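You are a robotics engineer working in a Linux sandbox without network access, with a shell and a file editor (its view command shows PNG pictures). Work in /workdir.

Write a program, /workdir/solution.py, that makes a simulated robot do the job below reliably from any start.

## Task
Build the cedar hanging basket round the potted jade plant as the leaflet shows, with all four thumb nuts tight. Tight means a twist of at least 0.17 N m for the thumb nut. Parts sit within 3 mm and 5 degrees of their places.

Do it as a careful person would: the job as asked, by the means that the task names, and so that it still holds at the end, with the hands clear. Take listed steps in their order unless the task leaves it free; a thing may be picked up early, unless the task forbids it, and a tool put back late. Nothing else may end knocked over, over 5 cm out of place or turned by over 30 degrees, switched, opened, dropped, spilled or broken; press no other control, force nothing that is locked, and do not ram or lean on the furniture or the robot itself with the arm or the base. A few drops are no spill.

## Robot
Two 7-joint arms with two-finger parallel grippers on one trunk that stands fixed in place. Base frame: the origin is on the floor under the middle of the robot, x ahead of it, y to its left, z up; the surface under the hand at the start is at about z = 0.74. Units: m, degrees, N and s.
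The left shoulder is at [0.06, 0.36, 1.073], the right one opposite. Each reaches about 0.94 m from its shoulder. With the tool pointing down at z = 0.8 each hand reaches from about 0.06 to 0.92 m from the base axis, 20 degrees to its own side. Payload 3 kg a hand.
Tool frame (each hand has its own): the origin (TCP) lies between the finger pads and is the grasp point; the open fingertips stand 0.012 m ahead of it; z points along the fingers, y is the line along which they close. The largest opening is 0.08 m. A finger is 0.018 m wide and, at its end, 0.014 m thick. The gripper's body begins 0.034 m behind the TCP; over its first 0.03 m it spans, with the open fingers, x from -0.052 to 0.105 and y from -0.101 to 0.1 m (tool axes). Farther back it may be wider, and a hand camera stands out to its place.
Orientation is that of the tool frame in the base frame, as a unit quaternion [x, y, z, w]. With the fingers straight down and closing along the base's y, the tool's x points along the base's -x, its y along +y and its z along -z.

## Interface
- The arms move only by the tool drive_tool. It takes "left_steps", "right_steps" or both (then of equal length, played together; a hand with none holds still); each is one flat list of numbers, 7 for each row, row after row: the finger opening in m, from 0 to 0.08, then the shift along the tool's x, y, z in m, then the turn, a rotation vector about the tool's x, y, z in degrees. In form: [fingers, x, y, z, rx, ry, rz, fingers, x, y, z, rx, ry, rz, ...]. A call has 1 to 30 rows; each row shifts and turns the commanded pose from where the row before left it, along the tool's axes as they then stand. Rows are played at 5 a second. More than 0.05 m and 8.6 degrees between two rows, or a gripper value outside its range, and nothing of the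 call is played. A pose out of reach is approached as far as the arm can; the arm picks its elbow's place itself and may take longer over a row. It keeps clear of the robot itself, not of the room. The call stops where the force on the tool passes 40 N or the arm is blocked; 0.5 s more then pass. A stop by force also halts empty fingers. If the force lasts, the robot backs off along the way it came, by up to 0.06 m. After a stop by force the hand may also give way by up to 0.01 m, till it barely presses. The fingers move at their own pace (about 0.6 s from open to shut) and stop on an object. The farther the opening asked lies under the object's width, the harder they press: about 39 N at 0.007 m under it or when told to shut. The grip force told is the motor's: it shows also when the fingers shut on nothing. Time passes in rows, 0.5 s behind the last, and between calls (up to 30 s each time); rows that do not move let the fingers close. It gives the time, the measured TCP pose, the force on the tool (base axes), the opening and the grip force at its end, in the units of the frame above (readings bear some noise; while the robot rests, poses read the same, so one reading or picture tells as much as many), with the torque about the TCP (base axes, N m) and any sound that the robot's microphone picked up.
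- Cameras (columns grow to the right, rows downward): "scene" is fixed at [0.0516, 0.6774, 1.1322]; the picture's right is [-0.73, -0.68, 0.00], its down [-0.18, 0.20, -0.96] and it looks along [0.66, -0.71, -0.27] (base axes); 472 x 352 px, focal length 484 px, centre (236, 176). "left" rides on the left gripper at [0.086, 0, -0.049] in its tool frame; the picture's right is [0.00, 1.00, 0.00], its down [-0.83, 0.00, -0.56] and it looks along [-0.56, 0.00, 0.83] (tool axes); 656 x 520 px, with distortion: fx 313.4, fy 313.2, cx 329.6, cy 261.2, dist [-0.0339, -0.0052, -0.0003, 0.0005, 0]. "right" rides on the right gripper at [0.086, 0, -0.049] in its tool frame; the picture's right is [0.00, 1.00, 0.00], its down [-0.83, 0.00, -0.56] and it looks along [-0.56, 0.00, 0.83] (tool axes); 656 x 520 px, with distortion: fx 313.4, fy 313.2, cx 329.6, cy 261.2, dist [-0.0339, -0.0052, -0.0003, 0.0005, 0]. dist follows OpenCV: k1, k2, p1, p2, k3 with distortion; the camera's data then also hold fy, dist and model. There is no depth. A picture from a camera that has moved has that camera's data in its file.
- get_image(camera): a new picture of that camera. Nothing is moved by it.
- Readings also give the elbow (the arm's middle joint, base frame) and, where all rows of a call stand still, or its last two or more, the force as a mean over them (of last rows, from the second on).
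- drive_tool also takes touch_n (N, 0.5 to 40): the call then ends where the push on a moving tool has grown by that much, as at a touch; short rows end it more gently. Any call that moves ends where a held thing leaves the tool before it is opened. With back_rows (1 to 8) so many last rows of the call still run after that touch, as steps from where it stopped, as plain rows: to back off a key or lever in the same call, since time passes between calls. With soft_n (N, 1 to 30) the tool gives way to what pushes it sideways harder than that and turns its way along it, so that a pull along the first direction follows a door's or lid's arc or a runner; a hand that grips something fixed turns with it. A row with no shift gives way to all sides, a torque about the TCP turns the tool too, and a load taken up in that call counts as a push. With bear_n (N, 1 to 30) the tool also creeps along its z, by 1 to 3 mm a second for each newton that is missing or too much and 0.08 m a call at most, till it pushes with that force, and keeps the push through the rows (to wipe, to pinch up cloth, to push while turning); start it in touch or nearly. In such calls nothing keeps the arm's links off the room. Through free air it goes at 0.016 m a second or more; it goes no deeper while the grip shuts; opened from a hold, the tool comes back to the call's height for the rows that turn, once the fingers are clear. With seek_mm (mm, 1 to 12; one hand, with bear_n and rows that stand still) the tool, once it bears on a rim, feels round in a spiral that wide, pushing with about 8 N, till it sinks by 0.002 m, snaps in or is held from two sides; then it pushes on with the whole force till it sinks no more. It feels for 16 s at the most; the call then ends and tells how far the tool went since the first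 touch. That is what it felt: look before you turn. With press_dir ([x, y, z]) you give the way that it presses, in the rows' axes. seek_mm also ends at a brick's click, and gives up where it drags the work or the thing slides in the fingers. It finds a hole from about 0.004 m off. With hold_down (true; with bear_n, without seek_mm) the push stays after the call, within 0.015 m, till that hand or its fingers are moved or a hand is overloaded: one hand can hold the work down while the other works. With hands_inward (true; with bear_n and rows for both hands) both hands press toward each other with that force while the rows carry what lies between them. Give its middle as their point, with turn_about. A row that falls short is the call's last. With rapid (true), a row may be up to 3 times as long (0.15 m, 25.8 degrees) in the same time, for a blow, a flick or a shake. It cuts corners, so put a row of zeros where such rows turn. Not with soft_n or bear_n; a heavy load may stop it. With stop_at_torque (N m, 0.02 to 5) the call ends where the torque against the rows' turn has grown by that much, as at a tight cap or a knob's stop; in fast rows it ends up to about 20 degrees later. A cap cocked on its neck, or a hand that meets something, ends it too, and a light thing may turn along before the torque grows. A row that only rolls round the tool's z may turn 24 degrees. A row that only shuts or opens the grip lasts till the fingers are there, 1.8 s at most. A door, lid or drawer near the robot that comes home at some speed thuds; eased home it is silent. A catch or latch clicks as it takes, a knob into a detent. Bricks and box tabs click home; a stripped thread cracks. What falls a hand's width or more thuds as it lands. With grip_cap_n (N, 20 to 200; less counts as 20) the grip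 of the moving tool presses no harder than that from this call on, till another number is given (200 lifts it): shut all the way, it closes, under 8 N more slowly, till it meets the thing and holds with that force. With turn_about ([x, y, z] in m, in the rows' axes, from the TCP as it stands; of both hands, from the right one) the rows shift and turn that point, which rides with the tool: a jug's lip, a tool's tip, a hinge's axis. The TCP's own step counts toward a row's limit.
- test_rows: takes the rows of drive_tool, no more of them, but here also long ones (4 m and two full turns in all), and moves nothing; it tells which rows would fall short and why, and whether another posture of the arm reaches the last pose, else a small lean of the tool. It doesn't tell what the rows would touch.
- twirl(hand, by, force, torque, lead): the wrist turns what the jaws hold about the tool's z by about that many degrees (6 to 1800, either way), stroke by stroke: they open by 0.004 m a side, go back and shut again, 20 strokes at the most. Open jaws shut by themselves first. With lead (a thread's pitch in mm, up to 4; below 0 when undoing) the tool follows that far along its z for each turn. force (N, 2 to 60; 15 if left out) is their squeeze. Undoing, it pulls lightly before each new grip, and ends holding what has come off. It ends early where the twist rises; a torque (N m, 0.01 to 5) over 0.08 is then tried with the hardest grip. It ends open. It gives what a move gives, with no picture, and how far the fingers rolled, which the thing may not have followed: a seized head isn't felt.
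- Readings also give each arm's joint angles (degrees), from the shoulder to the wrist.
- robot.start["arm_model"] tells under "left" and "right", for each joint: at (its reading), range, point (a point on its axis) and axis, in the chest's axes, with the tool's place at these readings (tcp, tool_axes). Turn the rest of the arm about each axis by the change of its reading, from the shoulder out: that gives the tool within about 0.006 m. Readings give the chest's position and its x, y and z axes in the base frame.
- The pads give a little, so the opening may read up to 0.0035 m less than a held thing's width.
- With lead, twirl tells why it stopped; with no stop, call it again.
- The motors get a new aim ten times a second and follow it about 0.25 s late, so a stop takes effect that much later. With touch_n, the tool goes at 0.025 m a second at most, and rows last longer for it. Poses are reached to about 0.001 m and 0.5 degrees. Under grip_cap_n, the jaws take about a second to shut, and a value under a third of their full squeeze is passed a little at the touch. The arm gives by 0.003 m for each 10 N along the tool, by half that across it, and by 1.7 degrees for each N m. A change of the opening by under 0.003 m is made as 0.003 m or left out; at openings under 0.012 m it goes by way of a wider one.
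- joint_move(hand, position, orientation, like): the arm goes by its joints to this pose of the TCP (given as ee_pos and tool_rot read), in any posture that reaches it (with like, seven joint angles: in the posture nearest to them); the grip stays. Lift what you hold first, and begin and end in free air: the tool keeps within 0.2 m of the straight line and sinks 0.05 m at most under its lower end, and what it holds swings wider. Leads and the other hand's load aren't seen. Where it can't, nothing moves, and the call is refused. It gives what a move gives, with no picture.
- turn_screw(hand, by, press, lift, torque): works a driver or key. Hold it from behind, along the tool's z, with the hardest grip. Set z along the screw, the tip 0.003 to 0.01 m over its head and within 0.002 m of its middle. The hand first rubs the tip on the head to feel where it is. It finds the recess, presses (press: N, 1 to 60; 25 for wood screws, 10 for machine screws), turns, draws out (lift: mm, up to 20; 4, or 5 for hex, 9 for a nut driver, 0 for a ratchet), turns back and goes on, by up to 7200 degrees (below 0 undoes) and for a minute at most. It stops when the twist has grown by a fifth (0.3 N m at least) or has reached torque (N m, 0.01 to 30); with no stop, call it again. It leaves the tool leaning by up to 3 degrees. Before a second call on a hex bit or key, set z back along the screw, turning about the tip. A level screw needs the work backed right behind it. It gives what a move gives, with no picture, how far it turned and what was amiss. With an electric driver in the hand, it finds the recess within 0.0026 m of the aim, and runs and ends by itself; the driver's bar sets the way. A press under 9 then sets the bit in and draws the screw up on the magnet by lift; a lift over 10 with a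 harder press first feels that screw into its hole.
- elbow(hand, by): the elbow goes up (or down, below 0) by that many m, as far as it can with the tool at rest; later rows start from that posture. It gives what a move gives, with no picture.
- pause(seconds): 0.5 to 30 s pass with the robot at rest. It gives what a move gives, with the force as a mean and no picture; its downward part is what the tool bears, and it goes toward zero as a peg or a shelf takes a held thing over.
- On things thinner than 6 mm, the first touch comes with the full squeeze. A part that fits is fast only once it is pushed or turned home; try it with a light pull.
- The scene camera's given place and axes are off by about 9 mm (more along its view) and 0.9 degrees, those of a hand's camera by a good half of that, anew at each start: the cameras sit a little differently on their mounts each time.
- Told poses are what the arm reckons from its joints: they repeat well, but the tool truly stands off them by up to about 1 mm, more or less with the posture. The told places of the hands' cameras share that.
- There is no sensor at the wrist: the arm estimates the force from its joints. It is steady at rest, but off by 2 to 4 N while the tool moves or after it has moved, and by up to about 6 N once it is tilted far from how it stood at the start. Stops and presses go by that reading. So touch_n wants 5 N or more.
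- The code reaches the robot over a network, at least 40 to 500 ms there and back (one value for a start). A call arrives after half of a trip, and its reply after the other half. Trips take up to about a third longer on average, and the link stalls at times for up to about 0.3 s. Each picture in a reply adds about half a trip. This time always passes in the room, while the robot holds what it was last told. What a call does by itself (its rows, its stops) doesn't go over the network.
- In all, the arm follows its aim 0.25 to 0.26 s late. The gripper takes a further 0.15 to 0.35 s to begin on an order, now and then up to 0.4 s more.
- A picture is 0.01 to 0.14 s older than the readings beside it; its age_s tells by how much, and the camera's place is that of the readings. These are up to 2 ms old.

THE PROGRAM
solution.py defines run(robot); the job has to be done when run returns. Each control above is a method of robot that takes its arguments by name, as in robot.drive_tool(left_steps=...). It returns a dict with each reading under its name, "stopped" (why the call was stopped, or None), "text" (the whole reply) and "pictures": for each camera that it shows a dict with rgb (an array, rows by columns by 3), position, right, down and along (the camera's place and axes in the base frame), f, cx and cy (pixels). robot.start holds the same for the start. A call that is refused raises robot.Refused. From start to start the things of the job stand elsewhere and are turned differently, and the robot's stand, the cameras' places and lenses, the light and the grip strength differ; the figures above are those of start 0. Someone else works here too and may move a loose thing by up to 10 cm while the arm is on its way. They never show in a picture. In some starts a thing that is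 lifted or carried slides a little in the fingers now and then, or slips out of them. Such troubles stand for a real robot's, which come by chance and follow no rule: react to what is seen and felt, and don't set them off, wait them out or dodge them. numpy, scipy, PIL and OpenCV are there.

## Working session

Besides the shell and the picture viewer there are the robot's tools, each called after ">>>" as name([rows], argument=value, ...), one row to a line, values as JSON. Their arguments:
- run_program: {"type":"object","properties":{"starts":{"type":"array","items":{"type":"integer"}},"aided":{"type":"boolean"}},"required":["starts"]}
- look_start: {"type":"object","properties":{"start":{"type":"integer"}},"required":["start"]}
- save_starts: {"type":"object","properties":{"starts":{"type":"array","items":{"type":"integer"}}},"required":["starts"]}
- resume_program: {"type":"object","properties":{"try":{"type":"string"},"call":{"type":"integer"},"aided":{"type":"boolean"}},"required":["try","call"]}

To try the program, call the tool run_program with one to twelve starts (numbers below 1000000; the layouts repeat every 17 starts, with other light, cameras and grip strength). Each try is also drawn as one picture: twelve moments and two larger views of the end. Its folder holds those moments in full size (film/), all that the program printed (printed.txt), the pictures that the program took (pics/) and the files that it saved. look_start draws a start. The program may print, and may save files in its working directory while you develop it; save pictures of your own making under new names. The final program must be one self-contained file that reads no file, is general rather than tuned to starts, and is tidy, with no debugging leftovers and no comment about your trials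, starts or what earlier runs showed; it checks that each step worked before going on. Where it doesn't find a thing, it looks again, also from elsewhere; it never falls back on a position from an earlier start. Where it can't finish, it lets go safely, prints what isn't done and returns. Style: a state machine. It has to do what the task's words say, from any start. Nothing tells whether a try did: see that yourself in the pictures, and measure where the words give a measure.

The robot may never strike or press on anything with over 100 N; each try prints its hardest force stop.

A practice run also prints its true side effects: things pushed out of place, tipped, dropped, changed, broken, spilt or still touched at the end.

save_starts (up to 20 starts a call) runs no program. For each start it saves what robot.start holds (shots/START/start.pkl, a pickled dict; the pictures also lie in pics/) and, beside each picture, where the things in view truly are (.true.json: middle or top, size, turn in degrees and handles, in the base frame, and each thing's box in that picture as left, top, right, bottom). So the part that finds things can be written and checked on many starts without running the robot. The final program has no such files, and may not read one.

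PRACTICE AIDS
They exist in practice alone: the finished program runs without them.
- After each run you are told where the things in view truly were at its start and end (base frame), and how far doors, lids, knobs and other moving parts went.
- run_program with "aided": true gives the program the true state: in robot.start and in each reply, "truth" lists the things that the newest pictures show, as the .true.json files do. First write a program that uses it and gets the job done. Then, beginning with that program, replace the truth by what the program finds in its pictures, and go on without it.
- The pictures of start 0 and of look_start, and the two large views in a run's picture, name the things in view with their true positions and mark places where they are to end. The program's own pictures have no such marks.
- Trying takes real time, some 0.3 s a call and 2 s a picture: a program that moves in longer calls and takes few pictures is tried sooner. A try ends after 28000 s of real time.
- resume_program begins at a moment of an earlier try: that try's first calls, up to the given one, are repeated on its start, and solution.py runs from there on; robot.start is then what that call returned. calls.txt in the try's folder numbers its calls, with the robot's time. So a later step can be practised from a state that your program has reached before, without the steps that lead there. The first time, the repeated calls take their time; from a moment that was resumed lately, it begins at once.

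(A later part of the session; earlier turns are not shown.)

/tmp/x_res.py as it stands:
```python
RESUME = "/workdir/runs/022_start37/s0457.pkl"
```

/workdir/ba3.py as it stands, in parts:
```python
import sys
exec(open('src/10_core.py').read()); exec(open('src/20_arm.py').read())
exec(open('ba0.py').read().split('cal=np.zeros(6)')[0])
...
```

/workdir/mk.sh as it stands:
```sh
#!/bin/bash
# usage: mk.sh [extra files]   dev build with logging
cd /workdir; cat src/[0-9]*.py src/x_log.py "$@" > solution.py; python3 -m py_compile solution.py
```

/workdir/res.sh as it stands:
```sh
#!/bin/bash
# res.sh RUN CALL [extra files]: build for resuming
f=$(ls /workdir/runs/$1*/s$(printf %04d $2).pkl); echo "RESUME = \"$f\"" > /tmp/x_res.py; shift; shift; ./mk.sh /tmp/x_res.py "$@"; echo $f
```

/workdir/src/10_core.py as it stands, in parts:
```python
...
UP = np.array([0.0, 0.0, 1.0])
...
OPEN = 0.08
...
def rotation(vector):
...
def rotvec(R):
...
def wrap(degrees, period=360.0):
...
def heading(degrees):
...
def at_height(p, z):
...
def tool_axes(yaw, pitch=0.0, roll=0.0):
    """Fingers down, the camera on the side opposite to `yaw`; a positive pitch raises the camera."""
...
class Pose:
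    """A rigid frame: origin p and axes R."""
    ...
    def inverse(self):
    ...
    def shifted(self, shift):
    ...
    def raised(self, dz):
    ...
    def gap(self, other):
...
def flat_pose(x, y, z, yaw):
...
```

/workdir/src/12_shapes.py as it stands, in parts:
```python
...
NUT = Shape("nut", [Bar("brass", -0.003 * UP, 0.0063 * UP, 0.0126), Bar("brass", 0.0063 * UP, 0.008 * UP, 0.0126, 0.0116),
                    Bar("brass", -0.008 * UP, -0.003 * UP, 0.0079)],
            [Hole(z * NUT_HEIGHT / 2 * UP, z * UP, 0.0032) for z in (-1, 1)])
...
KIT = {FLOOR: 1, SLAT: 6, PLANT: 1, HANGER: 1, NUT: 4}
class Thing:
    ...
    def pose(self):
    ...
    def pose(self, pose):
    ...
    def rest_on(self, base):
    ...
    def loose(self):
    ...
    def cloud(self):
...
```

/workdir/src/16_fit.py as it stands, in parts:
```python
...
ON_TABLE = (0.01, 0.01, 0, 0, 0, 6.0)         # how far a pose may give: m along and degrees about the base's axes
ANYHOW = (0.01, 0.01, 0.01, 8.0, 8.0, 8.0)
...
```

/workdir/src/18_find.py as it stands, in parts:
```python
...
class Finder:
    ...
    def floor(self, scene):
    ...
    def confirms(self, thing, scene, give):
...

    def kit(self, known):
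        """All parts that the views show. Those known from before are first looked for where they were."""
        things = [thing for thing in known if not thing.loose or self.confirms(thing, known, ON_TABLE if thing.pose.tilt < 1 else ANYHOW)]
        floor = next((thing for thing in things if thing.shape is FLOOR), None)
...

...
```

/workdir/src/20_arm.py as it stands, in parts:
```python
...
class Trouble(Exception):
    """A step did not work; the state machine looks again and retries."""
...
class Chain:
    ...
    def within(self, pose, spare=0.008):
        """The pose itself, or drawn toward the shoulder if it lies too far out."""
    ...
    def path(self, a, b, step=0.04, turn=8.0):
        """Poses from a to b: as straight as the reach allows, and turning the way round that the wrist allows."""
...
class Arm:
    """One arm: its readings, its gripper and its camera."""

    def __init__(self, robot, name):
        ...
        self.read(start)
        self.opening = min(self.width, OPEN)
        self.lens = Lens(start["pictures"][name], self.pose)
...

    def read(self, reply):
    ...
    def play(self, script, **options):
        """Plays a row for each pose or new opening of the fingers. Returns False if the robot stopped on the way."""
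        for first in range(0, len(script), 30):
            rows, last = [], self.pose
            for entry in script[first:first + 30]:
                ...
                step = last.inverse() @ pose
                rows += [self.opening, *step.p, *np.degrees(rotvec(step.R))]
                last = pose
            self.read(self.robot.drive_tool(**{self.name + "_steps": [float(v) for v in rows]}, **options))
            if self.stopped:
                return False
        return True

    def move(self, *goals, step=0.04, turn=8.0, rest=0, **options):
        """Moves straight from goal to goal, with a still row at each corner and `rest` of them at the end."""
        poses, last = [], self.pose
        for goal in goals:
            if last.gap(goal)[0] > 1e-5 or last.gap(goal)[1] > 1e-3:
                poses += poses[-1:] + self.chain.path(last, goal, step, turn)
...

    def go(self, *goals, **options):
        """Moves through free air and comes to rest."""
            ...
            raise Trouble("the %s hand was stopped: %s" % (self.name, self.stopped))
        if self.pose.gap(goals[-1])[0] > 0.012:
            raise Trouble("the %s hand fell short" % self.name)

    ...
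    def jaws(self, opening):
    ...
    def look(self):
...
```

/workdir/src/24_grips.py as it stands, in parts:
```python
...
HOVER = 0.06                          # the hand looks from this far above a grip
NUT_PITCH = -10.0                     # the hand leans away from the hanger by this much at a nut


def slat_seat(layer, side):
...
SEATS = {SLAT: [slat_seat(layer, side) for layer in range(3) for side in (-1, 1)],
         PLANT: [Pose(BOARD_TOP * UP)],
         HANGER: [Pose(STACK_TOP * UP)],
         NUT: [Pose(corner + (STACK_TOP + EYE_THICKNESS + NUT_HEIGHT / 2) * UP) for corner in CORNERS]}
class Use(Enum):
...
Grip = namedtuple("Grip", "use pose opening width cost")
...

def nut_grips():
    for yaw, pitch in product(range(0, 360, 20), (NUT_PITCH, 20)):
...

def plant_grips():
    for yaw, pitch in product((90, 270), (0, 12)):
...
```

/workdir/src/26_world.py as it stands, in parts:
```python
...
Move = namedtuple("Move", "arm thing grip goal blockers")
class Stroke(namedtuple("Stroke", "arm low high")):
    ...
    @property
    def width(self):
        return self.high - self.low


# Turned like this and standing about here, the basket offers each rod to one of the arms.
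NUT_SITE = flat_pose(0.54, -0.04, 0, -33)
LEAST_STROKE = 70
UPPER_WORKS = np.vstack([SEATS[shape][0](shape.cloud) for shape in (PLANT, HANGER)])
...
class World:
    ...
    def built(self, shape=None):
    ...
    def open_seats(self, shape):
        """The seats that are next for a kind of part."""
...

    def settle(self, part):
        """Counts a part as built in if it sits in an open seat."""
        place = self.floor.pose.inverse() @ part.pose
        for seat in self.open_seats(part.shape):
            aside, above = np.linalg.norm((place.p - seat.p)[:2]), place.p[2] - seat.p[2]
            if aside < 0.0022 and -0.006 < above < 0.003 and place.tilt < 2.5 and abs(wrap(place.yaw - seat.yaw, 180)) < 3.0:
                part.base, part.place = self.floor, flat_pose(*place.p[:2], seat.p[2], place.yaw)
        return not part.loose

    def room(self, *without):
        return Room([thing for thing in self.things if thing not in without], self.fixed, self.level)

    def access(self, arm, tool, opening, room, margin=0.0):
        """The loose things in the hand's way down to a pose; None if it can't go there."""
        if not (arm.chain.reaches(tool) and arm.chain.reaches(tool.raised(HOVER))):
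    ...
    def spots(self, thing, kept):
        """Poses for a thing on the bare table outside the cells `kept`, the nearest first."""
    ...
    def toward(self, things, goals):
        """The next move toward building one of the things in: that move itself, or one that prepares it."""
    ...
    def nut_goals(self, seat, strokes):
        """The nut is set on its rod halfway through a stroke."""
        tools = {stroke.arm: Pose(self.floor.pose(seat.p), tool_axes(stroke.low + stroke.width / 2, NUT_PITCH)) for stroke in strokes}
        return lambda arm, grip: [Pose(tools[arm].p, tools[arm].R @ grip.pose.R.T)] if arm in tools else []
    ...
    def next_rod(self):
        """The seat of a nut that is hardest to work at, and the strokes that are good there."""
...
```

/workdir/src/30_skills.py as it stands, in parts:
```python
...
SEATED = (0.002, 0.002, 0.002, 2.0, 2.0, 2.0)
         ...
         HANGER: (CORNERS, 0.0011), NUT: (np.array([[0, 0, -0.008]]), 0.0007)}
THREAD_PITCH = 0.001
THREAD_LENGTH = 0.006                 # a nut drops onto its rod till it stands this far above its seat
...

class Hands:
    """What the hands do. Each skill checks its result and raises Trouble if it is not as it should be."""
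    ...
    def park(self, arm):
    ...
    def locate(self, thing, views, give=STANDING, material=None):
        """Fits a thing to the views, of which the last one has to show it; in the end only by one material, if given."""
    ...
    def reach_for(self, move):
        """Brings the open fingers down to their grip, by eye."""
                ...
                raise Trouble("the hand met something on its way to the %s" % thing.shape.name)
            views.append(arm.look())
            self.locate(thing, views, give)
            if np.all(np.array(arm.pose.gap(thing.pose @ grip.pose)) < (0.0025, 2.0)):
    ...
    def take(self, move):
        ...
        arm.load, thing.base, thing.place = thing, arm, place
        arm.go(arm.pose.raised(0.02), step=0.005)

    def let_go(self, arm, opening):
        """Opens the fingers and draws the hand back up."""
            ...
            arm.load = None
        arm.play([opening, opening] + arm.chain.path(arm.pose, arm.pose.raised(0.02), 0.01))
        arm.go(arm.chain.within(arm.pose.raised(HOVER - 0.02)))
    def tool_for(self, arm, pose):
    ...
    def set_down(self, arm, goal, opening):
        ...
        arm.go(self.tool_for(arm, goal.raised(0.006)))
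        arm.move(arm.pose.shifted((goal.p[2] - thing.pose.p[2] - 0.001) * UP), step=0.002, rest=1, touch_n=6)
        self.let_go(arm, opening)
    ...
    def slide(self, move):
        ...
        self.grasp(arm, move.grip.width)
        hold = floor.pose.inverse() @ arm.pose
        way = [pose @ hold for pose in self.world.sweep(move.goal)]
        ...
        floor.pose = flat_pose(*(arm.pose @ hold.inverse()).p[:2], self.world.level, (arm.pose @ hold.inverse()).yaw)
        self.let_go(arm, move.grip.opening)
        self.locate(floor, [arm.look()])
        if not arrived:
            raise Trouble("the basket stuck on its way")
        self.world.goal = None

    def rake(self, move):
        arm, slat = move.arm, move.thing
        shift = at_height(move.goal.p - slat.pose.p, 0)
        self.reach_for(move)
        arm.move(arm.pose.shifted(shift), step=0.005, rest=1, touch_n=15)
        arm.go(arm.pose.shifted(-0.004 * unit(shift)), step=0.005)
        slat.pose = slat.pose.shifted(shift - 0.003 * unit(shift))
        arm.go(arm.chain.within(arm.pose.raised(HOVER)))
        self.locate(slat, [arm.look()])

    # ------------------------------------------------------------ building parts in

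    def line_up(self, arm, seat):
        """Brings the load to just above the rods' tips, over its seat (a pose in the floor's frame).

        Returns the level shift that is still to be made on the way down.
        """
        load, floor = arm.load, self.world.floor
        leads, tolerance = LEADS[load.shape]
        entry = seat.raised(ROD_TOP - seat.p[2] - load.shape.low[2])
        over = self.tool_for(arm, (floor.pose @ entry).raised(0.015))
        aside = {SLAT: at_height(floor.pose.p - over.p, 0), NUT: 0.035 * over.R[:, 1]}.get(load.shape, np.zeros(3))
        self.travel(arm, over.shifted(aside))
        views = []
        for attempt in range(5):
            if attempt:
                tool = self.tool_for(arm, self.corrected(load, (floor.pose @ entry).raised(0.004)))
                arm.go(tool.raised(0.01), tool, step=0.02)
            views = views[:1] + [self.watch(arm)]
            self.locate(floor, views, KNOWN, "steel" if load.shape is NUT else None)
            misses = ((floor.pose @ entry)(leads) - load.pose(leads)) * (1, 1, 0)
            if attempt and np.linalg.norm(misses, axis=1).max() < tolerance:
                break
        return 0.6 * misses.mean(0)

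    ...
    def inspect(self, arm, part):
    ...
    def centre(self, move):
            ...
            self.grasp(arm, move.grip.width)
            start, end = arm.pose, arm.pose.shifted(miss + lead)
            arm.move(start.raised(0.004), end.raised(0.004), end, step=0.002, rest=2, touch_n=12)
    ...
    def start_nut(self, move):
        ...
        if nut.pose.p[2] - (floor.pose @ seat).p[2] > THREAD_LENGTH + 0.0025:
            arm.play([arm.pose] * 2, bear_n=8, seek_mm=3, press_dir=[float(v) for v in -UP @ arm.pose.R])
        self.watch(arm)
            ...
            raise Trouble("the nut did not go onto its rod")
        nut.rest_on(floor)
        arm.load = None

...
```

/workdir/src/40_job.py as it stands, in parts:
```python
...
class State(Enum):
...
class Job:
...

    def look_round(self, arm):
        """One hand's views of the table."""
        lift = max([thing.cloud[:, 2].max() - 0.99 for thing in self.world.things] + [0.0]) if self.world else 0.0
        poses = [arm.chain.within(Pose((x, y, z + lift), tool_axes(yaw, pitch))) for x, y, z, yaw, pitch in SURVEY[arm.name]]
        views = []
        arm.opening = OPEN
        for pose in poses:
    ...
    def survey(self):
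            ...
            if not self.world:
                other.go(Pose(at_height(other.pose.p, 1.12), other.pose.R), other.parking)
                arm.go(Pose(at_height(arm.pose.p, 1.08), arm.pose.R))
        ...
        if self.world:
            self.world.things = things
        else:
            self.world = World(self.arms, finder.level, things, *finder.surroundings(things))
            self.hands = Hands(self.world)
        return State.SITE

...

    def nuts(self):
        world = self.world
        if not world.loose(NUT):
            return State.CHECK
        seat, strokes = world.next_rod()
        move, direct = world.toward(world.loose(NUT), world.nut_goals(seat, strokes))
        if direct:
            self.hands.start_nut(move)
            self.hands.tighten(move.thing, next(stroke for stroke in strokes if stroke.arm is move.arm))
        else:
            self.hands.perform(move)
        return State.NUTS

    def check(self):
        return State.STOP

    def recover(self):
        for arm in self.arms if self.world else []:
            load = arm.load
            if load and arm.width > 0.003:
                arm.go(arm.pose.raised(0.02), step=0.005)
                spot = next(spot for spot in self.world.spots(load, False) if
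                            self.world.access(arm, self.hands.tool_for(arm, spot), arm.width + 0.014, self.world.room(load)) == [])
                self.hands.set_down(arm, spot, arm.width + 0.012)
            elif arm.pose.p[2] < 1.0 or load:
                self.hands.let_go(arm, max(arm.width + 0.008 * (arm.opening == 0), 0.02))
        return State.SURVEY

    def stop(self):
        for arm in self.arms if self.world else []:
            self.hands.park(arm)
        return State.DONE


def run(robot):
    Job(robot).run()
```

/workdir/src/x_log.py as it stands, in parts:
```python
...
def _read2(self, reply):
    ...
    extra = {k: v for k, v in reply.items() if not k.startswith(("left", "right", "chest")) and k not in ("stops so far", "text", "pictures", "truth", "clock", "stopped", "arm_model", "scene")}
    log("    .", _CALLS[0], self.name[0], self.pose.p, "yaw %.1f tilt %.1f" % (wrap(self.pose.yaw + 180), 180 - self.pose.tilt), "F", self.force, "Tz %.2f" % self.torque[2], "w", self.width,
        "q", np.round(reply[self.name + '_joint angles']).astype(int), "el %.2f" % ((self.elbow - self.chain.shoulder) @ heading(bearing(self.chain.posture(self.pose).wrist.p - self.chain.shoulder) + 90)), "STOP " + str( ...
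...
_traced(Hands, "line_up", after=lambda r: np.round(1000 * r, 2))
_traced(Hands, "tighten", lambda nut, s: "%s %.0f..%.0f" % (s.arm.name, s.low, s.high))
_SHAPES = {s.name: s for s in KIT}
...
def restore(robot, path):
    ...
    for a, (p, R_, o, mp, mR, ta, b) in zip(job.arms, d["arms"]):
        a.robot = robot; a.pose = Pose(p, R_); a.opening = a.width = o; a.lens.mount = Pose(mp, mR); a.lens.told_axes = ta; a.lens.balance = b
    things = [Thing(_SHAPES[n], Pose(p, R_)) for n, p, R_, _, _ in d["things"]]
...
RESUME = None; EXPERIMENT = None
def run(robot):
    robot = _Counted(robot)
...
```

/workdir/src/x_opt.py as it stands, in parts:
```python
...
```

```bash
cd /workdir; python3 - <<'E'
s=open('src/20_arm.py').read()
s=s.replace("        self.opening = min(self.width, OPEN)","        self.aim = self.pose\n        self.opening = min(self.width, OPEN)")
s=s.replace("rows, last = [], self.pose","rows, last = [], self.aim").replace("poses, last = [], self.pose","poses, last = [], self.aim")
s=s.replace("""            if self.stopped:
                return False""","""            self.aim = self.pose if self.stopped else last
            if self.stopped:
                return False""")
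s=s.replace("        if self.pose.gap(goals[-1])[0] > 0.012:","        self.aim = self.pose\n        if self.pose.gap(goals[-1])[0] > 0.012:")
s=s.replace("its readings, its gripper","its readings, its commanded pose, its gripper")
open('src/20_arm.py','w').write(s)
s=open('src/x_log.py').read()
s=s.replace("a.robot = robot; a.pose =","a.robot = robot; a.aim = a.pose =")
open('src/x_log.py','w').write(s)
s=open('src/30_skills.py').read()
s=s.replace("            views.append(arm.look())\n            self.locate(thing, views, give)","            arm.aim = arm.pose\n            views.append(arm.look())\n            self.locate(thing, views, give)")
s=s.replace("arm.chain.path(arm.pose,","arm.chain.path(arm.aim,").replace("arm.pose.raised(","arm.aim.raised(").replace("arm.pose.shifted(","arm.aim.shifted(").replace("start, end = arm.pose,","start, end = arm.aim,").replace("hold = floor.pose.inverse() @ arm.pose","hold = floor.pose.inverse() @ arm.aim").replace("[arm.pose] * 2","[arm.aim] * 2")
open('src/30_skills.py','w').write(s)
E
cat > src/x_e2.py <<'E'
def EXPERIMENT(job, state):
    world, hands = job.world, job.hands
    arm = job.arms[1]
    def raw(row, n=30):
        a = arm.pose
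        arm.read(job.robot.drive_tool(right_steps=[arm.opening, *row] * n))
        d = a.inverse() @ arm.pose
        log("RAW", row, "->", np.round(1000 * d.p, 2), np.round(np.degrees(rotvec(d.R)), 2)); arm.aim = arm.pose
    hands.park(arm)
    for v in (0.00004, 0.00007, 0.00014, 0.00024, 0.00004, 0.00004): raw([0, 0, v, 0, 0, 0])
    for v in (0.00004, 0.00007, 0.00014, 0.00024): raw([0, 0, v, 0, 0, 1.0])
    for v in (0.04, 0.07, 0.14, 0.04): raw([0, 0, 0, v, 0, -1.0])
    for v in (0.04, 0.07, 0.14): raw([0, 0, 0, 0, v, 0])
    arm.go(arm.parking)
    seat, strokes = world.next_rod()
    move, direct = world.toward(world.loose(NUT), world.nut_goals(seat, strokes))
    hands.start_nut(move)
    arm, nut = move.arm, move.thing
    stroke = next(s for s in strokes if s.arm is arm)
    axis = at_height(nut.pose.p, world.level + seat.p[2] + 0.009)
    tool = lambda yaw: Pose(axis, tool_axes(yaw, NUT_PITCH))
    def truth(*a):
        arm.look()
        n = min([t for t in _TRUTH[0] if t["name"] == "thumb nut"], key=lambda t: np.linalg.norm(t["centre"] - axis))
        f = next(t for t in _TRUTH[0] if t["name"] == "basket floor")
        log("TRUE nut", n["centre"], n["yaw"], "floor", f["centre"], f["yaw"], "rel", wrap(n["yaw"] - f["yaw"]), *a)
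    def regrip(yaw, way=1):
        arm.play([0.035] + arm.chain.path(arm.aim, tool(yaw + 3 * way)) + [tool(yaw + 3 * way), tool(yaw), tool(yaw), 0.0])
    def turn(start, end, pace, torque):
        t0 = arm.torque[2]
        free = arm.move(tool(end), turn=pace, rest=1, stop_at_torque=torque)
        by = wrap(start - arm.pose.yaw - 180)
        log("TURN pace", pace, "limit", torque, "by %.1f" % by, "free" if free else "stopped", "T %.2f -> %.2f" % (t0, arm.torque[2]))
        return free, by
    turned = 0; truth(); k = 0
    while turned + stroke.width < 5.6 * 360:
        regrip(stroke.high); k += 1
        free, by = turn(stroke.high, stroke.low, (8.0, 4.0)[k % 2], (0.12, 0.16, 0.2)[k % 3]); turned += by
    truth(turned); stops = 0
    for _ in range(14):
        regrip(stroke.high - 30)
        free, by = turn(stroke.high - 30, stroke.high - 85, 2.0, 0.25 if stops < 5 else 0.35); turned += by
        stops += not free
        truth(turned)
        if stops >= 8: break
    for limit in (0.12, 0.17, 0.22, 0.27, 0.32):
        regrip(stroke.high - 70, -1)
        free, by = turn(stroke.high - 70, stroke.high - 60, 0.4, limit)
        truth()
    hands.let_go(arm, 0.035)
E
./res.sh 022 457 src/x_e2.py
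```

```text
/workdir/runs/022_start37/s0457.pkl
```

>>> resume_program(try="022_start37", call=457, aided=true)

```text
start 37: the program ran to its end; ended at 1324 s after 125 calls; force stops 0; side effects: none; picture: runs/024_start37/film.png
truly, at the start (base frame, m): basket floor middle [0.706, -0.125, 0.793], turned -96.0 degrees; cedar slat middle [0.478, 0.128, 0.75], turned 157.0 degrees; cedar slat middle [0.629, 0.177, 0.75], turned -94.0 degrees; cedar slat middle [0.688, 0.117, 0.75], turned -90.0 degrees; cedar slat middle [0.75, 0.132, 0.75], turned -91.0 degrees; cedar slat middle [0.793, 0.105, 0.75], turned 89.0 degrees; cedar slat middle [0.835, 0.127, 0.75], turned -89.0 degrees; potted jade plant middle [0.485, -0.338, 0.818], turned -8.0 degrees; basket hanger middle [0.776, -0.48, 0.862], turned -179.0 degrees; thumb nut middle [0.524, -0.087, 0.748], turned 22.0 degrees; thumb nut middle [0.791, -0.271, 0.748], turned -96.0 degrees; thumb nut middle [0.829, -0.349, 0.748], turned 143.0 degrees; thumb nut middle [0.522, -0.205, 0.748], turned 18.0 degrees; young elephant ear middle [0.59, 0.461, 0.872], turned 0.0 degrees
truly, at the end (base frame, m): basket floor middle [0.499, -0.081, 0.793], turned -123.0 degrees; cedar slat middle [0.432, -0.036, 0.782], turned 57.0 degrees; cedar slat middle [0.542, -0.014, 0.802], turned -33.0 degrees; cedar slat middle [0.566, -0.124, 0.782], turned -123.0 degrees; cedar slat middle [0.456, -0.148, 0.802], turned -33.0 degrees; cedar slat middle [0.566, -0.125, 0.822], turned 57.0 degrees; cedar slat middle [0.432, -0.038, 0.822], turned -123.0 degrees; potted jade plant middle [0.499, -0.081, 0.83], turned 58.0 degrees; basket hanger middle [0.498, -0.081, 0.953], turned -123.0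 degrees; thumb nut middle [0.475, 0.03, 0.843], turned -25.0 degrees; thumb nut middle [0.791, -0.271, 0.748], turned -96.0 degrees; thumb nut middle [0.829, -0.349, 0.748], turned 143.0 degrees; thumb nut middle [0.522, -0.191, 0.843], turned -3.0 degrees
```

```bash
cd /workdir; grep -E "RAW|TURN|TRUE" runs/024*/log.txt | sed 's/  */ /g' | cut -c1-130
```

```text
 875.1 RAW [0, 0, 4e-05, 0, 0, 0] -> [-0.1 0. 0. ] [0. 0. 0.]
 881.7 RAW [0, 0, 7e-05, 0, 0, 0] -> [-0.09 -0.01 3. ] [0. 0. 0.]
 888.2 RAW [0, 0, 0.00014, 0, 0, 0] -> [ 0.11 -0.21 2.9 ] [0. 0. 0.]
 894.8 RAW [0, 0, 0.00024, 0, 0, 0] -> [-0.19 0.09 6.2 ] [0. 0. 0.]
 901.3 RAW [0, 0, 4e-05, 0, 0, 0] -> [0. 0. 0.] [0. 0. 0.]
 907.9 RAW [0, 0, 4e-05, 0, 0, 0] -> [0. 0. 0.] [0. 0. 0.]
 914.4 RAW [0, 0, 4e-05, 0, 0, 1.0] -> [-0.4 -0.2 0.1] [ 0.14 -0.03 30.15]
 921.0 RAW [0, 0, 7e-05, 0, 0, 1.0] -> [ 0.25 -0.38 2.6 ] [ 0.03 -0.01 29.73]
 927.5 RAW [0, 0, 0.00014, 0, 0, 1.0] -> [0.02 0.58 3. ] [ 0.18 0.02 30. ]
 934.1 RAW [0, 0, 0.00024, 0, 0, 1.0] -> [0.11 0.21 6.8 ] [ 0.02 0.35 30.25]
 940.6 RAW [0, 0, 0, 0.04, 0, -1.0] -> [-0.8 -0.58 -0.5 ] [ 0.85 -0.24 -29.93]
 947.2 RAW [0, 0, 0, 0.07, 0, -1.0] -> [ 0.1 0.4 -0.11] [ 2.06 0.09 -30.31]
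 953.8 RAW [0, 0, 0, 0.14, 0, -1.0] -> [0.2 0.25 0.29] [ 4.38 0.43 -29.73]
 960.3 RAW [0, 0, 0, 0.04, 0, -1.0] -> [ 0.05 -0.4 -0.36] [ 1.37 -0.44 -30.34]
 966.9 RAW [0, 0, 0, 0, 0.04, 0] -> [-0.51 0. 0.05] [-0.23 1.49 -0.07]
 973.4 RAW [0, 0, 0, 0, 0.07, 0] -> [-0.01 0.11 0.09] [-0.14 1.85 0.27]
 980.0 RAW [0, 0, 0, 0, 0.14, 0] -> [0.18 0.01 0.13] [0.11 4.16 0.21]
 1001.6 TRUE nut [0.475, 0.029, 0.849] -1.0 floor [0.499, -0.081, 0.793] -123.0 rel 122.0
 1014.2 TURN pace 4.0 limit 0.16 by 120.1 free T 0.03 -> 0.07
 1023.6 TURN pace 8.0 limit 0.2 by 120.1 free T -0.02 -> 0.15
 1036.7 TURN pace 4.0 limit 0.12 by 120.1 free T 0.06 -> 0.13
 1046.0 TURN pace 8.0 limit 0.16 by 120.1 free T 0.04 -> 0.18
 1059.3 TURN pace 4.0 limit 0.2 by 120.1 free T 0.01 -> 0.08
 1069.5 TURN pace 8.0 limit 0.12 by 120.2 free T 0.04 -> 0.07
 1083.3 TURN pace 4.0 limit 0.16 by 120.2 free T 0.05 -> 0.10
 1092.6 TURN pace 8.0 limit 0.2 by 120.2 free T 0.02 -> 0.15
 1106.9 TURN pace 4.0 limit 0.12 by 120.1 free T -0.02 -> 0.07
 1116.2 TURN pace 8.0 limit 0.16 by 120.3 free T 0.05 -> 0.04
 1131.1 TURN pace 4.0 limit 0.2 by 120.1 free T -0.03 -> 0.12
 1137.9 TURN pace 8.0 limit 0.12 by 8.8 stopped T -0.09 -> -0.10
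 1151.0 TURN pace 4.0 limit 0.16 by 118.1 stopped T -0.06 -> 0.09
 1161.4 TURN pace 8.0 limit 0.2 by 120.1 free T -0.10 -> 0.15
 1175.4 TURN pace 4.0 limit 0.12 by 120.0 free T -0.03 -> 0.08
 1185.0 TURN pace 8.0 limit 0.16 by 120.1 free T 0.05 -> 0.05
 1199.6 TURN pace 4.0 limit 0.2 by 119.7 free T 0.03 -> 0.04
 1199.6 TRUE nut [0.475, 0.03, 0.844] -130.0 floor [0.499, -0.081, 0.794] -123.0 rel -7.0 1928.5282622360314
 1211.5 TURN pace 2.0 limit 0.25 by 28.9 stopped T -0.15 -> 0.00
 1211.5 TRUE nut [0.475, 0.03, 0.843] -158.0 floor [0.499, -0.081, 0.793] -123.0 rel -35.0 1957.453632869699
 1224.8 TURN pace 2.0 limit 0.25 by 54.7 free T -0.06 -> -0.03
 1224.8 TRUE nut [0.475, 0.03, 0.843] 147.0 floor [0.499, -0.081, 0.793] -123.0 rel -90.0 2012.1382538945322
 1235.4 TURN pace 2.0 limit 0.25 by 54.7 free T 0.12 -> -0.02
 1235.4 TRUE nut [0.475, 0.03, 0.843] 91.0 floor [0.499, -0.081, 0.793] -123.0 rel -146.0 2066.8550003325336
 1247.3 TURN pace 2.0 limit 0.25 by 54.3 free T -0.02 -> 0.08
 1247.3 TRUE nut [0.475, 0.03, 0.843] 36.0 floor [0.499, -0.081, 0.793] -123.0 rel 159.0 2121.126339745094
 1257.3 TURN pace 2.0 limit 0.25 by 31.5 stopped T -0.06 -> 0.01
 1257.3 TRUE nut [0.475, 0.03, 0.843] 4.0 floor [0.498, -0.081, 0.793] -123.0 rel 127.0 2152.657683826865
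 1265.0 TURN pace 2.0 limit 0.25 by 16.3 stopped T 0.02 -> 0.01
 1265.0 TRUE nut [0.475, 0.029, 0.843] -12.0 floor [0.498, -0.081, 0.793] -123.0 rel 111.0 2168.9973220420834
 1269.5 TURN pace 2.0 limit 0.25 by 4.3 stopped T -0.02 -> -0.16
 1269.5 TRUE nut [0.475, 0.03, 0.843] -12.0 floor [0.499, -0.081, 0.793] -123.0 rel 111.0 2173.3055280620956
 1273.3 TURN pace 2.0 limit 0.25 by 3.3 stopped T -0.15 -> -0.07
 1273.3 TRUE nut [0.475, 0.03, 0.843] -12.0 floor [0.499, -0.081, 0.793] -123.0 rel 111.0 2176.577011826669
 1277.7 TURN pace 2.0 limit 0.35 by 5.8 stopped T -0.17 -> 0.09
 1277.7 TRUE nut [0.475, 0.03, 0.843] -13.0 floor [0.498, -0.081, 0.793] -123.0 rel 110.0 2182.4252784269315
 1283.9 TURN pace 2.0 limit 0.35 by 12.1 stopped T -0.09 -> -0.24
 1283.9 TRUE nut [0.475, 0.03, 0.843] -19.0 floor [0.498, -0.081, 0.793] -123.0 rel 104.0 2194.55990565663
 1291.4 TURN pace 2.0 limit 0.35 by 23.4 stopped T 0.04 -> 0.08
 1291.4 TRUE nut [0.475, 0.03, 0.843] -28.0 floor [0.498, -0.081, 0.793] -123.0 rel 95.0 2217.9961095280014
 1295.8 TURN pace 0.4 limit 0.12 by -0.4 stopped T 0.02 -> -0.01
 1295.8 TRUE nut [0.475, 0.03, 0.843] -28.0 floor [0.498, -0.081, 0.793] -123.0 rel 95.0
 1299.5 TURN pace 0.4 limit 0.17 by 0.1 stopped T 0.09 -> 0.12
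 1299.5 TRUE nut [0.475, 0.03, 0.843] -28.0 floor [0.499, -0.081, 0.793] -123.0 rel 95.0
 1303.4 TURN pace 0.4 limit 0.22 by -0.3 stopped T 0.05 -> -0.03
 1303.4 TRUE nut [0.475, 0.03, 0.843] -28.0 floor [0.499, -0.081, 0.793] -123.0 rel 95.0
 1308.2 TURN pace 0.4 limit 0.27 by -0.8 stopped T -0.06 -> -0.08
 1308.2 TRUE nut [0.475, 0.03, 0.843] -27.0 floor [0.499, -0.081, 0.793] -123.0 rel 96.0
 1321.0 TURN pace 0.4 limit 0.32 by -9.6 free T -0.01 -> -0.19
 1321.0 TRUE nut [0.475, 0.03, 0.843] -25.0 floor [0.499, -0.081, 0.793] -123.0 rel 98.0
```

```bash
cd /workdir
python3 - <<'E'
s=open('src/20_arm.py').read()
s=s.replace("""                rows += [self.opening, *step.p, *np.degrees(rotvec(step.R))]
                last = pose
""","""                shift, turn = np.round(step.p, 4), np.round(np.degrees(rotvec(step.R)), 2)
                rows += [self.opening, *shift, *turn]
                last = last @ Pose(shift, rotation(np.radians(turn)))
""")
s=s.replace("if last.gap(goal)[0] > 1e-5 or last.gap(goal)[1] > 1e-3:","if last.gap(goal)[0] > 1e-4 or last.gap(goal)[1] > 0.02:")
open('src/20_arm.py','w').write(s)

s=open('src/24_grips.py').read()
s=s.replace("NUT_PITCH = -10.0                     # the hand leans away from the hanger by this much at a nut\n",
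"NUT_PITCH = -10.0                     # the hand leans away from the hanger by this much at a nut\nTHREAD_LENGTH = 0.006                 # a nut drops onto its rod till it stands this far above its seat\n")
old=s[s.index("def nut_grips():"):s.index("def plant_grips")]
new='''def nut_grip(yaw, pitch=NUT_PITCH):
    use = Use.BUILD if pitch == NUT_PITCH else Use.CARRY
    return Grip(use, Pose(0.009 * UP, tool_axes(yaw, pitch)), 0.035, 0.0245, abs(pitch) / 100)


def nut_grips():
    return [nut_grip(yaw, pitch) for yaw, pitch in product(range(0, 360, 20), (NUT_PITCH, 20))]


'''
s=s.replace(old,new)
open('src/24_grips.py','w').write(s)

s=open('src/26_world.py').read()
old=s[s.index("    def settle("):s.index("    def room(")]
new='''    def settle(self, part):
        """Counts a part as built in if it sits in an open seat; a nut, if it sits on its rod."""
        place = self.floor.pose.inverse() @ part.pose
        highest, tilt, turn = (THREAD_LENGTH, 8.0, 180.0) if part.shape is NUT else (0.0, 2.5, 3.0)
        for seat in self.open_seats(part.shape):
            aside, above = np.linalg.norm((place.p - seat.p)[:2]), place.p[2] - seat.p[2]
            if aside < 0.0022 and -0.006 < above < highest + 0.003 and place.tilt < tilt and abs(wrap(place.yaw - seat.yaw, 180)) < turn:
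                part.base, part.place = self.floor, flat_pose(*place.p[:2], seat.p[2] + np.clip(above, 0, highest), place.yaw)
        return not part.loose

    def seat_of(self, part):
        return min(SEATS[part.shape], key=lambda seat: seat.gap(part.place)[0])

'''
s=s.replace(old,new)
s=s.replace("""    def width(self):
        return self.high - self.low
""","""    def width(self):
        return self.high - self.low

    @property
    def middle(self):
        return (self.low + self.high) / 2
""")
s=s.replace("tool_axes(stroke.low + stroke.width / 2, NUT_PITCH)","tool_axes(stroke.middle, NUT_PITCH)")
open('src/26_world.py','w').write(s)

s=open('src/30_skills.py').read()
old=s[s.index("THREAD_PITCH = 0.001"):s.index("class Hands:")]
new='''THREAD_TURN = 6 * 360                 # a nut meets its seat after about so many degrees
FULL_TWIST = 0.36                     # N m; about all that the pads can pass on to a nut
PROOF_TWIST = 0.22                    # N m; a nut that bears this is tight


'''
s=s.replace(old,new)
old=s[s.index("        nut.rest_on(floor)\n        arm.load = None"):]
new='''        self.let_go(arm, move.grip.opening)
        self.locate(nut, [arm.look()], SEATED)
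        if not self.world.settle(nut):
            raise Trouble("the nut does not sit on its rod")

    def tighten(self, nut):
        """Turns a nut down, stroke by stroke, till it has stood the twist three times running."""
        world, seat = self.world, self.world.seat_of(nut)
        stroke = max(world.strokes(world.floor.pose, seat), key=lambda s: min(s.width, 100) - s.arm.pose.gap(nut.pose)[0])
        if stroke.width < 30:
            raise Trouble("there is no room to turn the nut")
        arm = stroke.arm
        self.reach_for(Move(arm, nut, nut_grip(stroke.middle - nut.pose.yaw), nut.pose, []))
        axis = at_height(nut.pose.p, world.level + seat.p[2])

        def tool(yaw):
            return nut_grip(yaw).pose.shifted(axis)

        turned, stood, unloaded = 0.0, 0, []
        while stood < 3:
            if turned > THREAD_TURN + 720:
                raise Trouble("the nut does not tighten")
            arrived = arm.play([0.035] + arm.chain.path(arm.aim, tool(stroke.high)) + [tool(stroke.high), 0.0])
            if not arrived or abs(arm.width - nut_grip(0).width) > 0.003:
                raise Trouble("the fingers did not close on the nut")
            unloaded.append(arm.torque[2])
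            limit = (FULL_TWIST if turned < THREAD_TURN + 180 else PROOF_TWIST) + np.median(unloaded) - arm.torque[2]
            width, pace = (min(stroke.width, 45), 2.5) if stood or turned + stroke.width > THREAD_TURN - 60 else (stroke.width, 8.0)
            free = arm.move(tool(stroke.high - width), turn=pace, rest=1, stop_at_torque=float(max(limit, 0.1)))
            if not free and "torque" not in arm.stopped:
                raise Trouble("the hand was stopped at the nut: %s" % arm.stopped)
            turned += wrap(stroke.high - arm.pose.yaw - 180)
            stood = 0 if free else stood + 1
        self.let_go(arm, 0.035)
        nut.place = Pose(seat.p)
        self.inspect(arm, nut)
        above, nut.place = nut.place.p[2] - seat.p[2], Pose(seat.p)
        if above > 0.003:
            raise Trouble("the nut is stuck above its seat")
        world.tight.append(nut)

    # ------------------------------------------------------------ after trouble

    def free(self, arm):
        """Puts down what a hand still holds, and raises it."""
        if arm.load:
            arm.jaws(0.0)
        if arm.load and arm.width > 0.003:
            self.put_away(arm)
        elif arm.load or arm.pose.p[2] < self.world.level + 0.3:
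            self.let_go(arm, min(max(arm.opening, arm.width + 0.008, 0.02), OPEN))

    def put_away(self, arm):
        load, opening = arm.load, min(arm.width + 0.012, OPEN)
        room = self.world.room(load)
        for spot in self.world.spots(load, False):
            if self.world.access(arm, self.tool_for(arm, spot), opening, room, 0.003) == []:
                arm.go(arm.aim.raised(0.02), step=0.005)
                return self.set_down(arm, spot, opening)
        raise Trouble("there is no room to put the %s down" % load.shape.name)
'''
s=s.replace(old,new)
open('src/30_skills.py','w').write(s)

s=open('src/40_job.py').read()
old=s[s.index("    def look_round("):s.index("        views = []\n        arm.opening = OPEN")]
new='''    def look_round(self, arm):
        """One hand's views of the table; after each trouble from slightly other places."""
        lift = max([thing.cloud[:, 2].max() - 0.99 for thing in self.world.things] + [0.0]) if self.world else 0.0
        aside = min(0.015 * self.troubles, 0.04) * heading(137.5 * self.troubles)
        poses = [arm.chain.within(Pose(aside + (x, y, z + lift), tool_axes(yaw, pitch))) for x, y, z, yaw, pitch in SURVEY[arm.name]]
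'''
s=s.replace(old,new)
s=s.replace("""            self.world.things = things
""","""            self.world.things = things
            for thing in sorted(things, key=lambda thing: thing.pose.p[2]):
                if thing.loose:
                    self.world.settle(thing)
""")
old=s[s.index("    def nuts(self):"):s.index("def run(robot)")]
new='''    def nuts(self):
        world = self.world
        slack = [nut for nut in world.built(NUT) if nut not in world.tight]
        if slack:
            self.hands.tighten(slack[0])
        elif world.loose(NUT):
            move, direct = world.toward(world.loose(NUT), world.nut_goals(*world.next_rod()))
            (self.hands.start_nut if direct else self.hands.perform)(move)
        else:
            return State.CHECK
        return State.NUTS

    def check(self):
        return State.STOP

    def recover(self):
        for arm in self.arms if self.world else []:
            self.hands.free(arm)
        return State.SURVEY

    def stop(self):
        for lack in self.lacks():
            print("Not done:", lack)
        for arm in self.arms if self.world else []:
            if arm.load or arm.opening == 0:
                self.hands.free(arm)
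            self.hands.park(arm)
        return State.DONE

    def lacks(self):
        if not self.world:
            return ["the parts were not found, so nothing is built"]
        counts = [(len(self.world.loose(shape)), shape.name, "not built in") for shape in SEATS]
        counts.append((KIT[NUT] - len(self.world.tight), NUT.name, "not tight"))
        return ["%d x %s %s" % count for count in counts if count[0]]


'''
s=s.replace(old,new)
s=s.replace(".pose.p, 1.12), other.pose.R)",".pose.p, 1.12), other.pose.R)")
open('src/40_job.py','w').write(s)

s=open('src/x_log.py').read()
s=s.replace('''_traced(Hands, "tighten", lambda nut, s: "%s %.0f..%.0f" % (s.arm.name, s.low, s.high))''','''_traced(Hands, "tighten", lambda nut: nut.pose.p)
_traced(Hands, "put_away")''')
s=s.replace('''"w", self.width,''','''"w", self.width, "g%.0f" % reply[self.name + "_gripper_force"],''')
open('src/x_log.py','w').write(s)
s=open('src/18_find.py').read()
s=s.replace("self.confirms(thing, known, ON_TABLE if thing.pose.tilt < 1 else ANYHOW)]","self.confirms(thing, known, ON_TABLE if self.lies_flat(thing) else ANYHOW)]")
s=s.replace("    def kit(self, known):","""    def lies_flat(self, thing):
        return thing.pose.tilt < 1 and abs(thing.pose.p[2] + thing.shape.low[2] - self.level) < 0.003

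    def kit(self, known):""")
open('src/18_find.py','w').write(s)
E
echo "MOST_TROUBLES = 3" > src/x_opt.py; ./res.sh 022 457 src/x_opt.py
```

```text
/workdir/runs/022_start37/s0457.pkl
```

>>> resume_program(try="022_start37", call=457, aided=true)

```text
start 37: the program ran to its end; ended at 1477 s after 213 calls; force stops 0; side effects: hb nut2 is still touched; picture: runs/025_start37/film.png
truly, at the start (base frame, m): basket floor middle [0.706, -0.125, 0.793], turned -96.0 degrees; cedar slat middle [0.478, 0.128, 0.75], turned 157.0 degrees; cedar slat middle [0.629, 0.177, 0.75], turned -94.0 degrees; cedar slat middle [0.688, 0.117, 0.75], turned -90.0 degrees; cedar slat middle [0.75, 0.132, 0.75], turned -91.0 degrees; cedar slat middle [0.793, 0.105, 0.75], turned 89.0 degrees; cedar slat middle [0.835, 0.127, 0.75], turned -89.0 degrees; potted jade plant middle [0.485, -0.338, 0.818], turned -8.0 degrees; basket hanger middle [0.776, -0.48, 0.862], turned -179.0 degrees; thumb nut middle [0.524, -0.087, 0.748], turned 22.0 degrees; thumb nut middle [0.791, -0.271, 0.748], turned -96.0 degrees; thumb nut middle [0.829, -0.349, 0.748], turned 143.0 degrees; thumb nut middle [0.522, -0.205, 0.748], turned 18.0 degrees; young elephant ear middle [0.59, 0.461, 0.872], turned 0.0 degrees
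truly, at the end (base frame, m): basket floor middle [0.498, -0.082, 0.793], turned -123.0 degrees; cedar slat middle [0.431, -0.037, 0.782], turned 57.0 degrees; cedar slat middle [0.541, -0.015, 0.802], turned -34.0 degrees; cedar slat middle [0.565, -0.125, 0.782], turned -123.0 degrees; cedar slat middle [0.454, -0.149, 0.802], turned -33.0 degrees; cedar slat middle [0.565, -0.126, 0.822], turned 56.0 degrees; cedar slat middle [0.431, -0.038, 0.822], turned -123.0 degrees; potted jade plant middle [0.498, -0.083, 0.83], turned 58.0 degrees; basket hanger middle [0.497, -0.082, 0.953], turned -123.0 degrees; thumb nut middle [0.475, 0.029, 0.843], turned -29.0 degrees; thumb nut middle [0.387, -0.104, 0.843], turned -133.0 degrees; thumb nut middle [0.42, -0.3, 1.046], turned 132.0 degrees; thumb nut middle [0.52, -0.192, 0.843], turned -4.0 degrees
Trouble (put the nuts on and tighten them): the nut is not where it should be
Trouble (put the nuts on and tighten them): the left hand fell short
Not done: 1 x nut not tight
Trouble (stand clear): the left hand fell short
```

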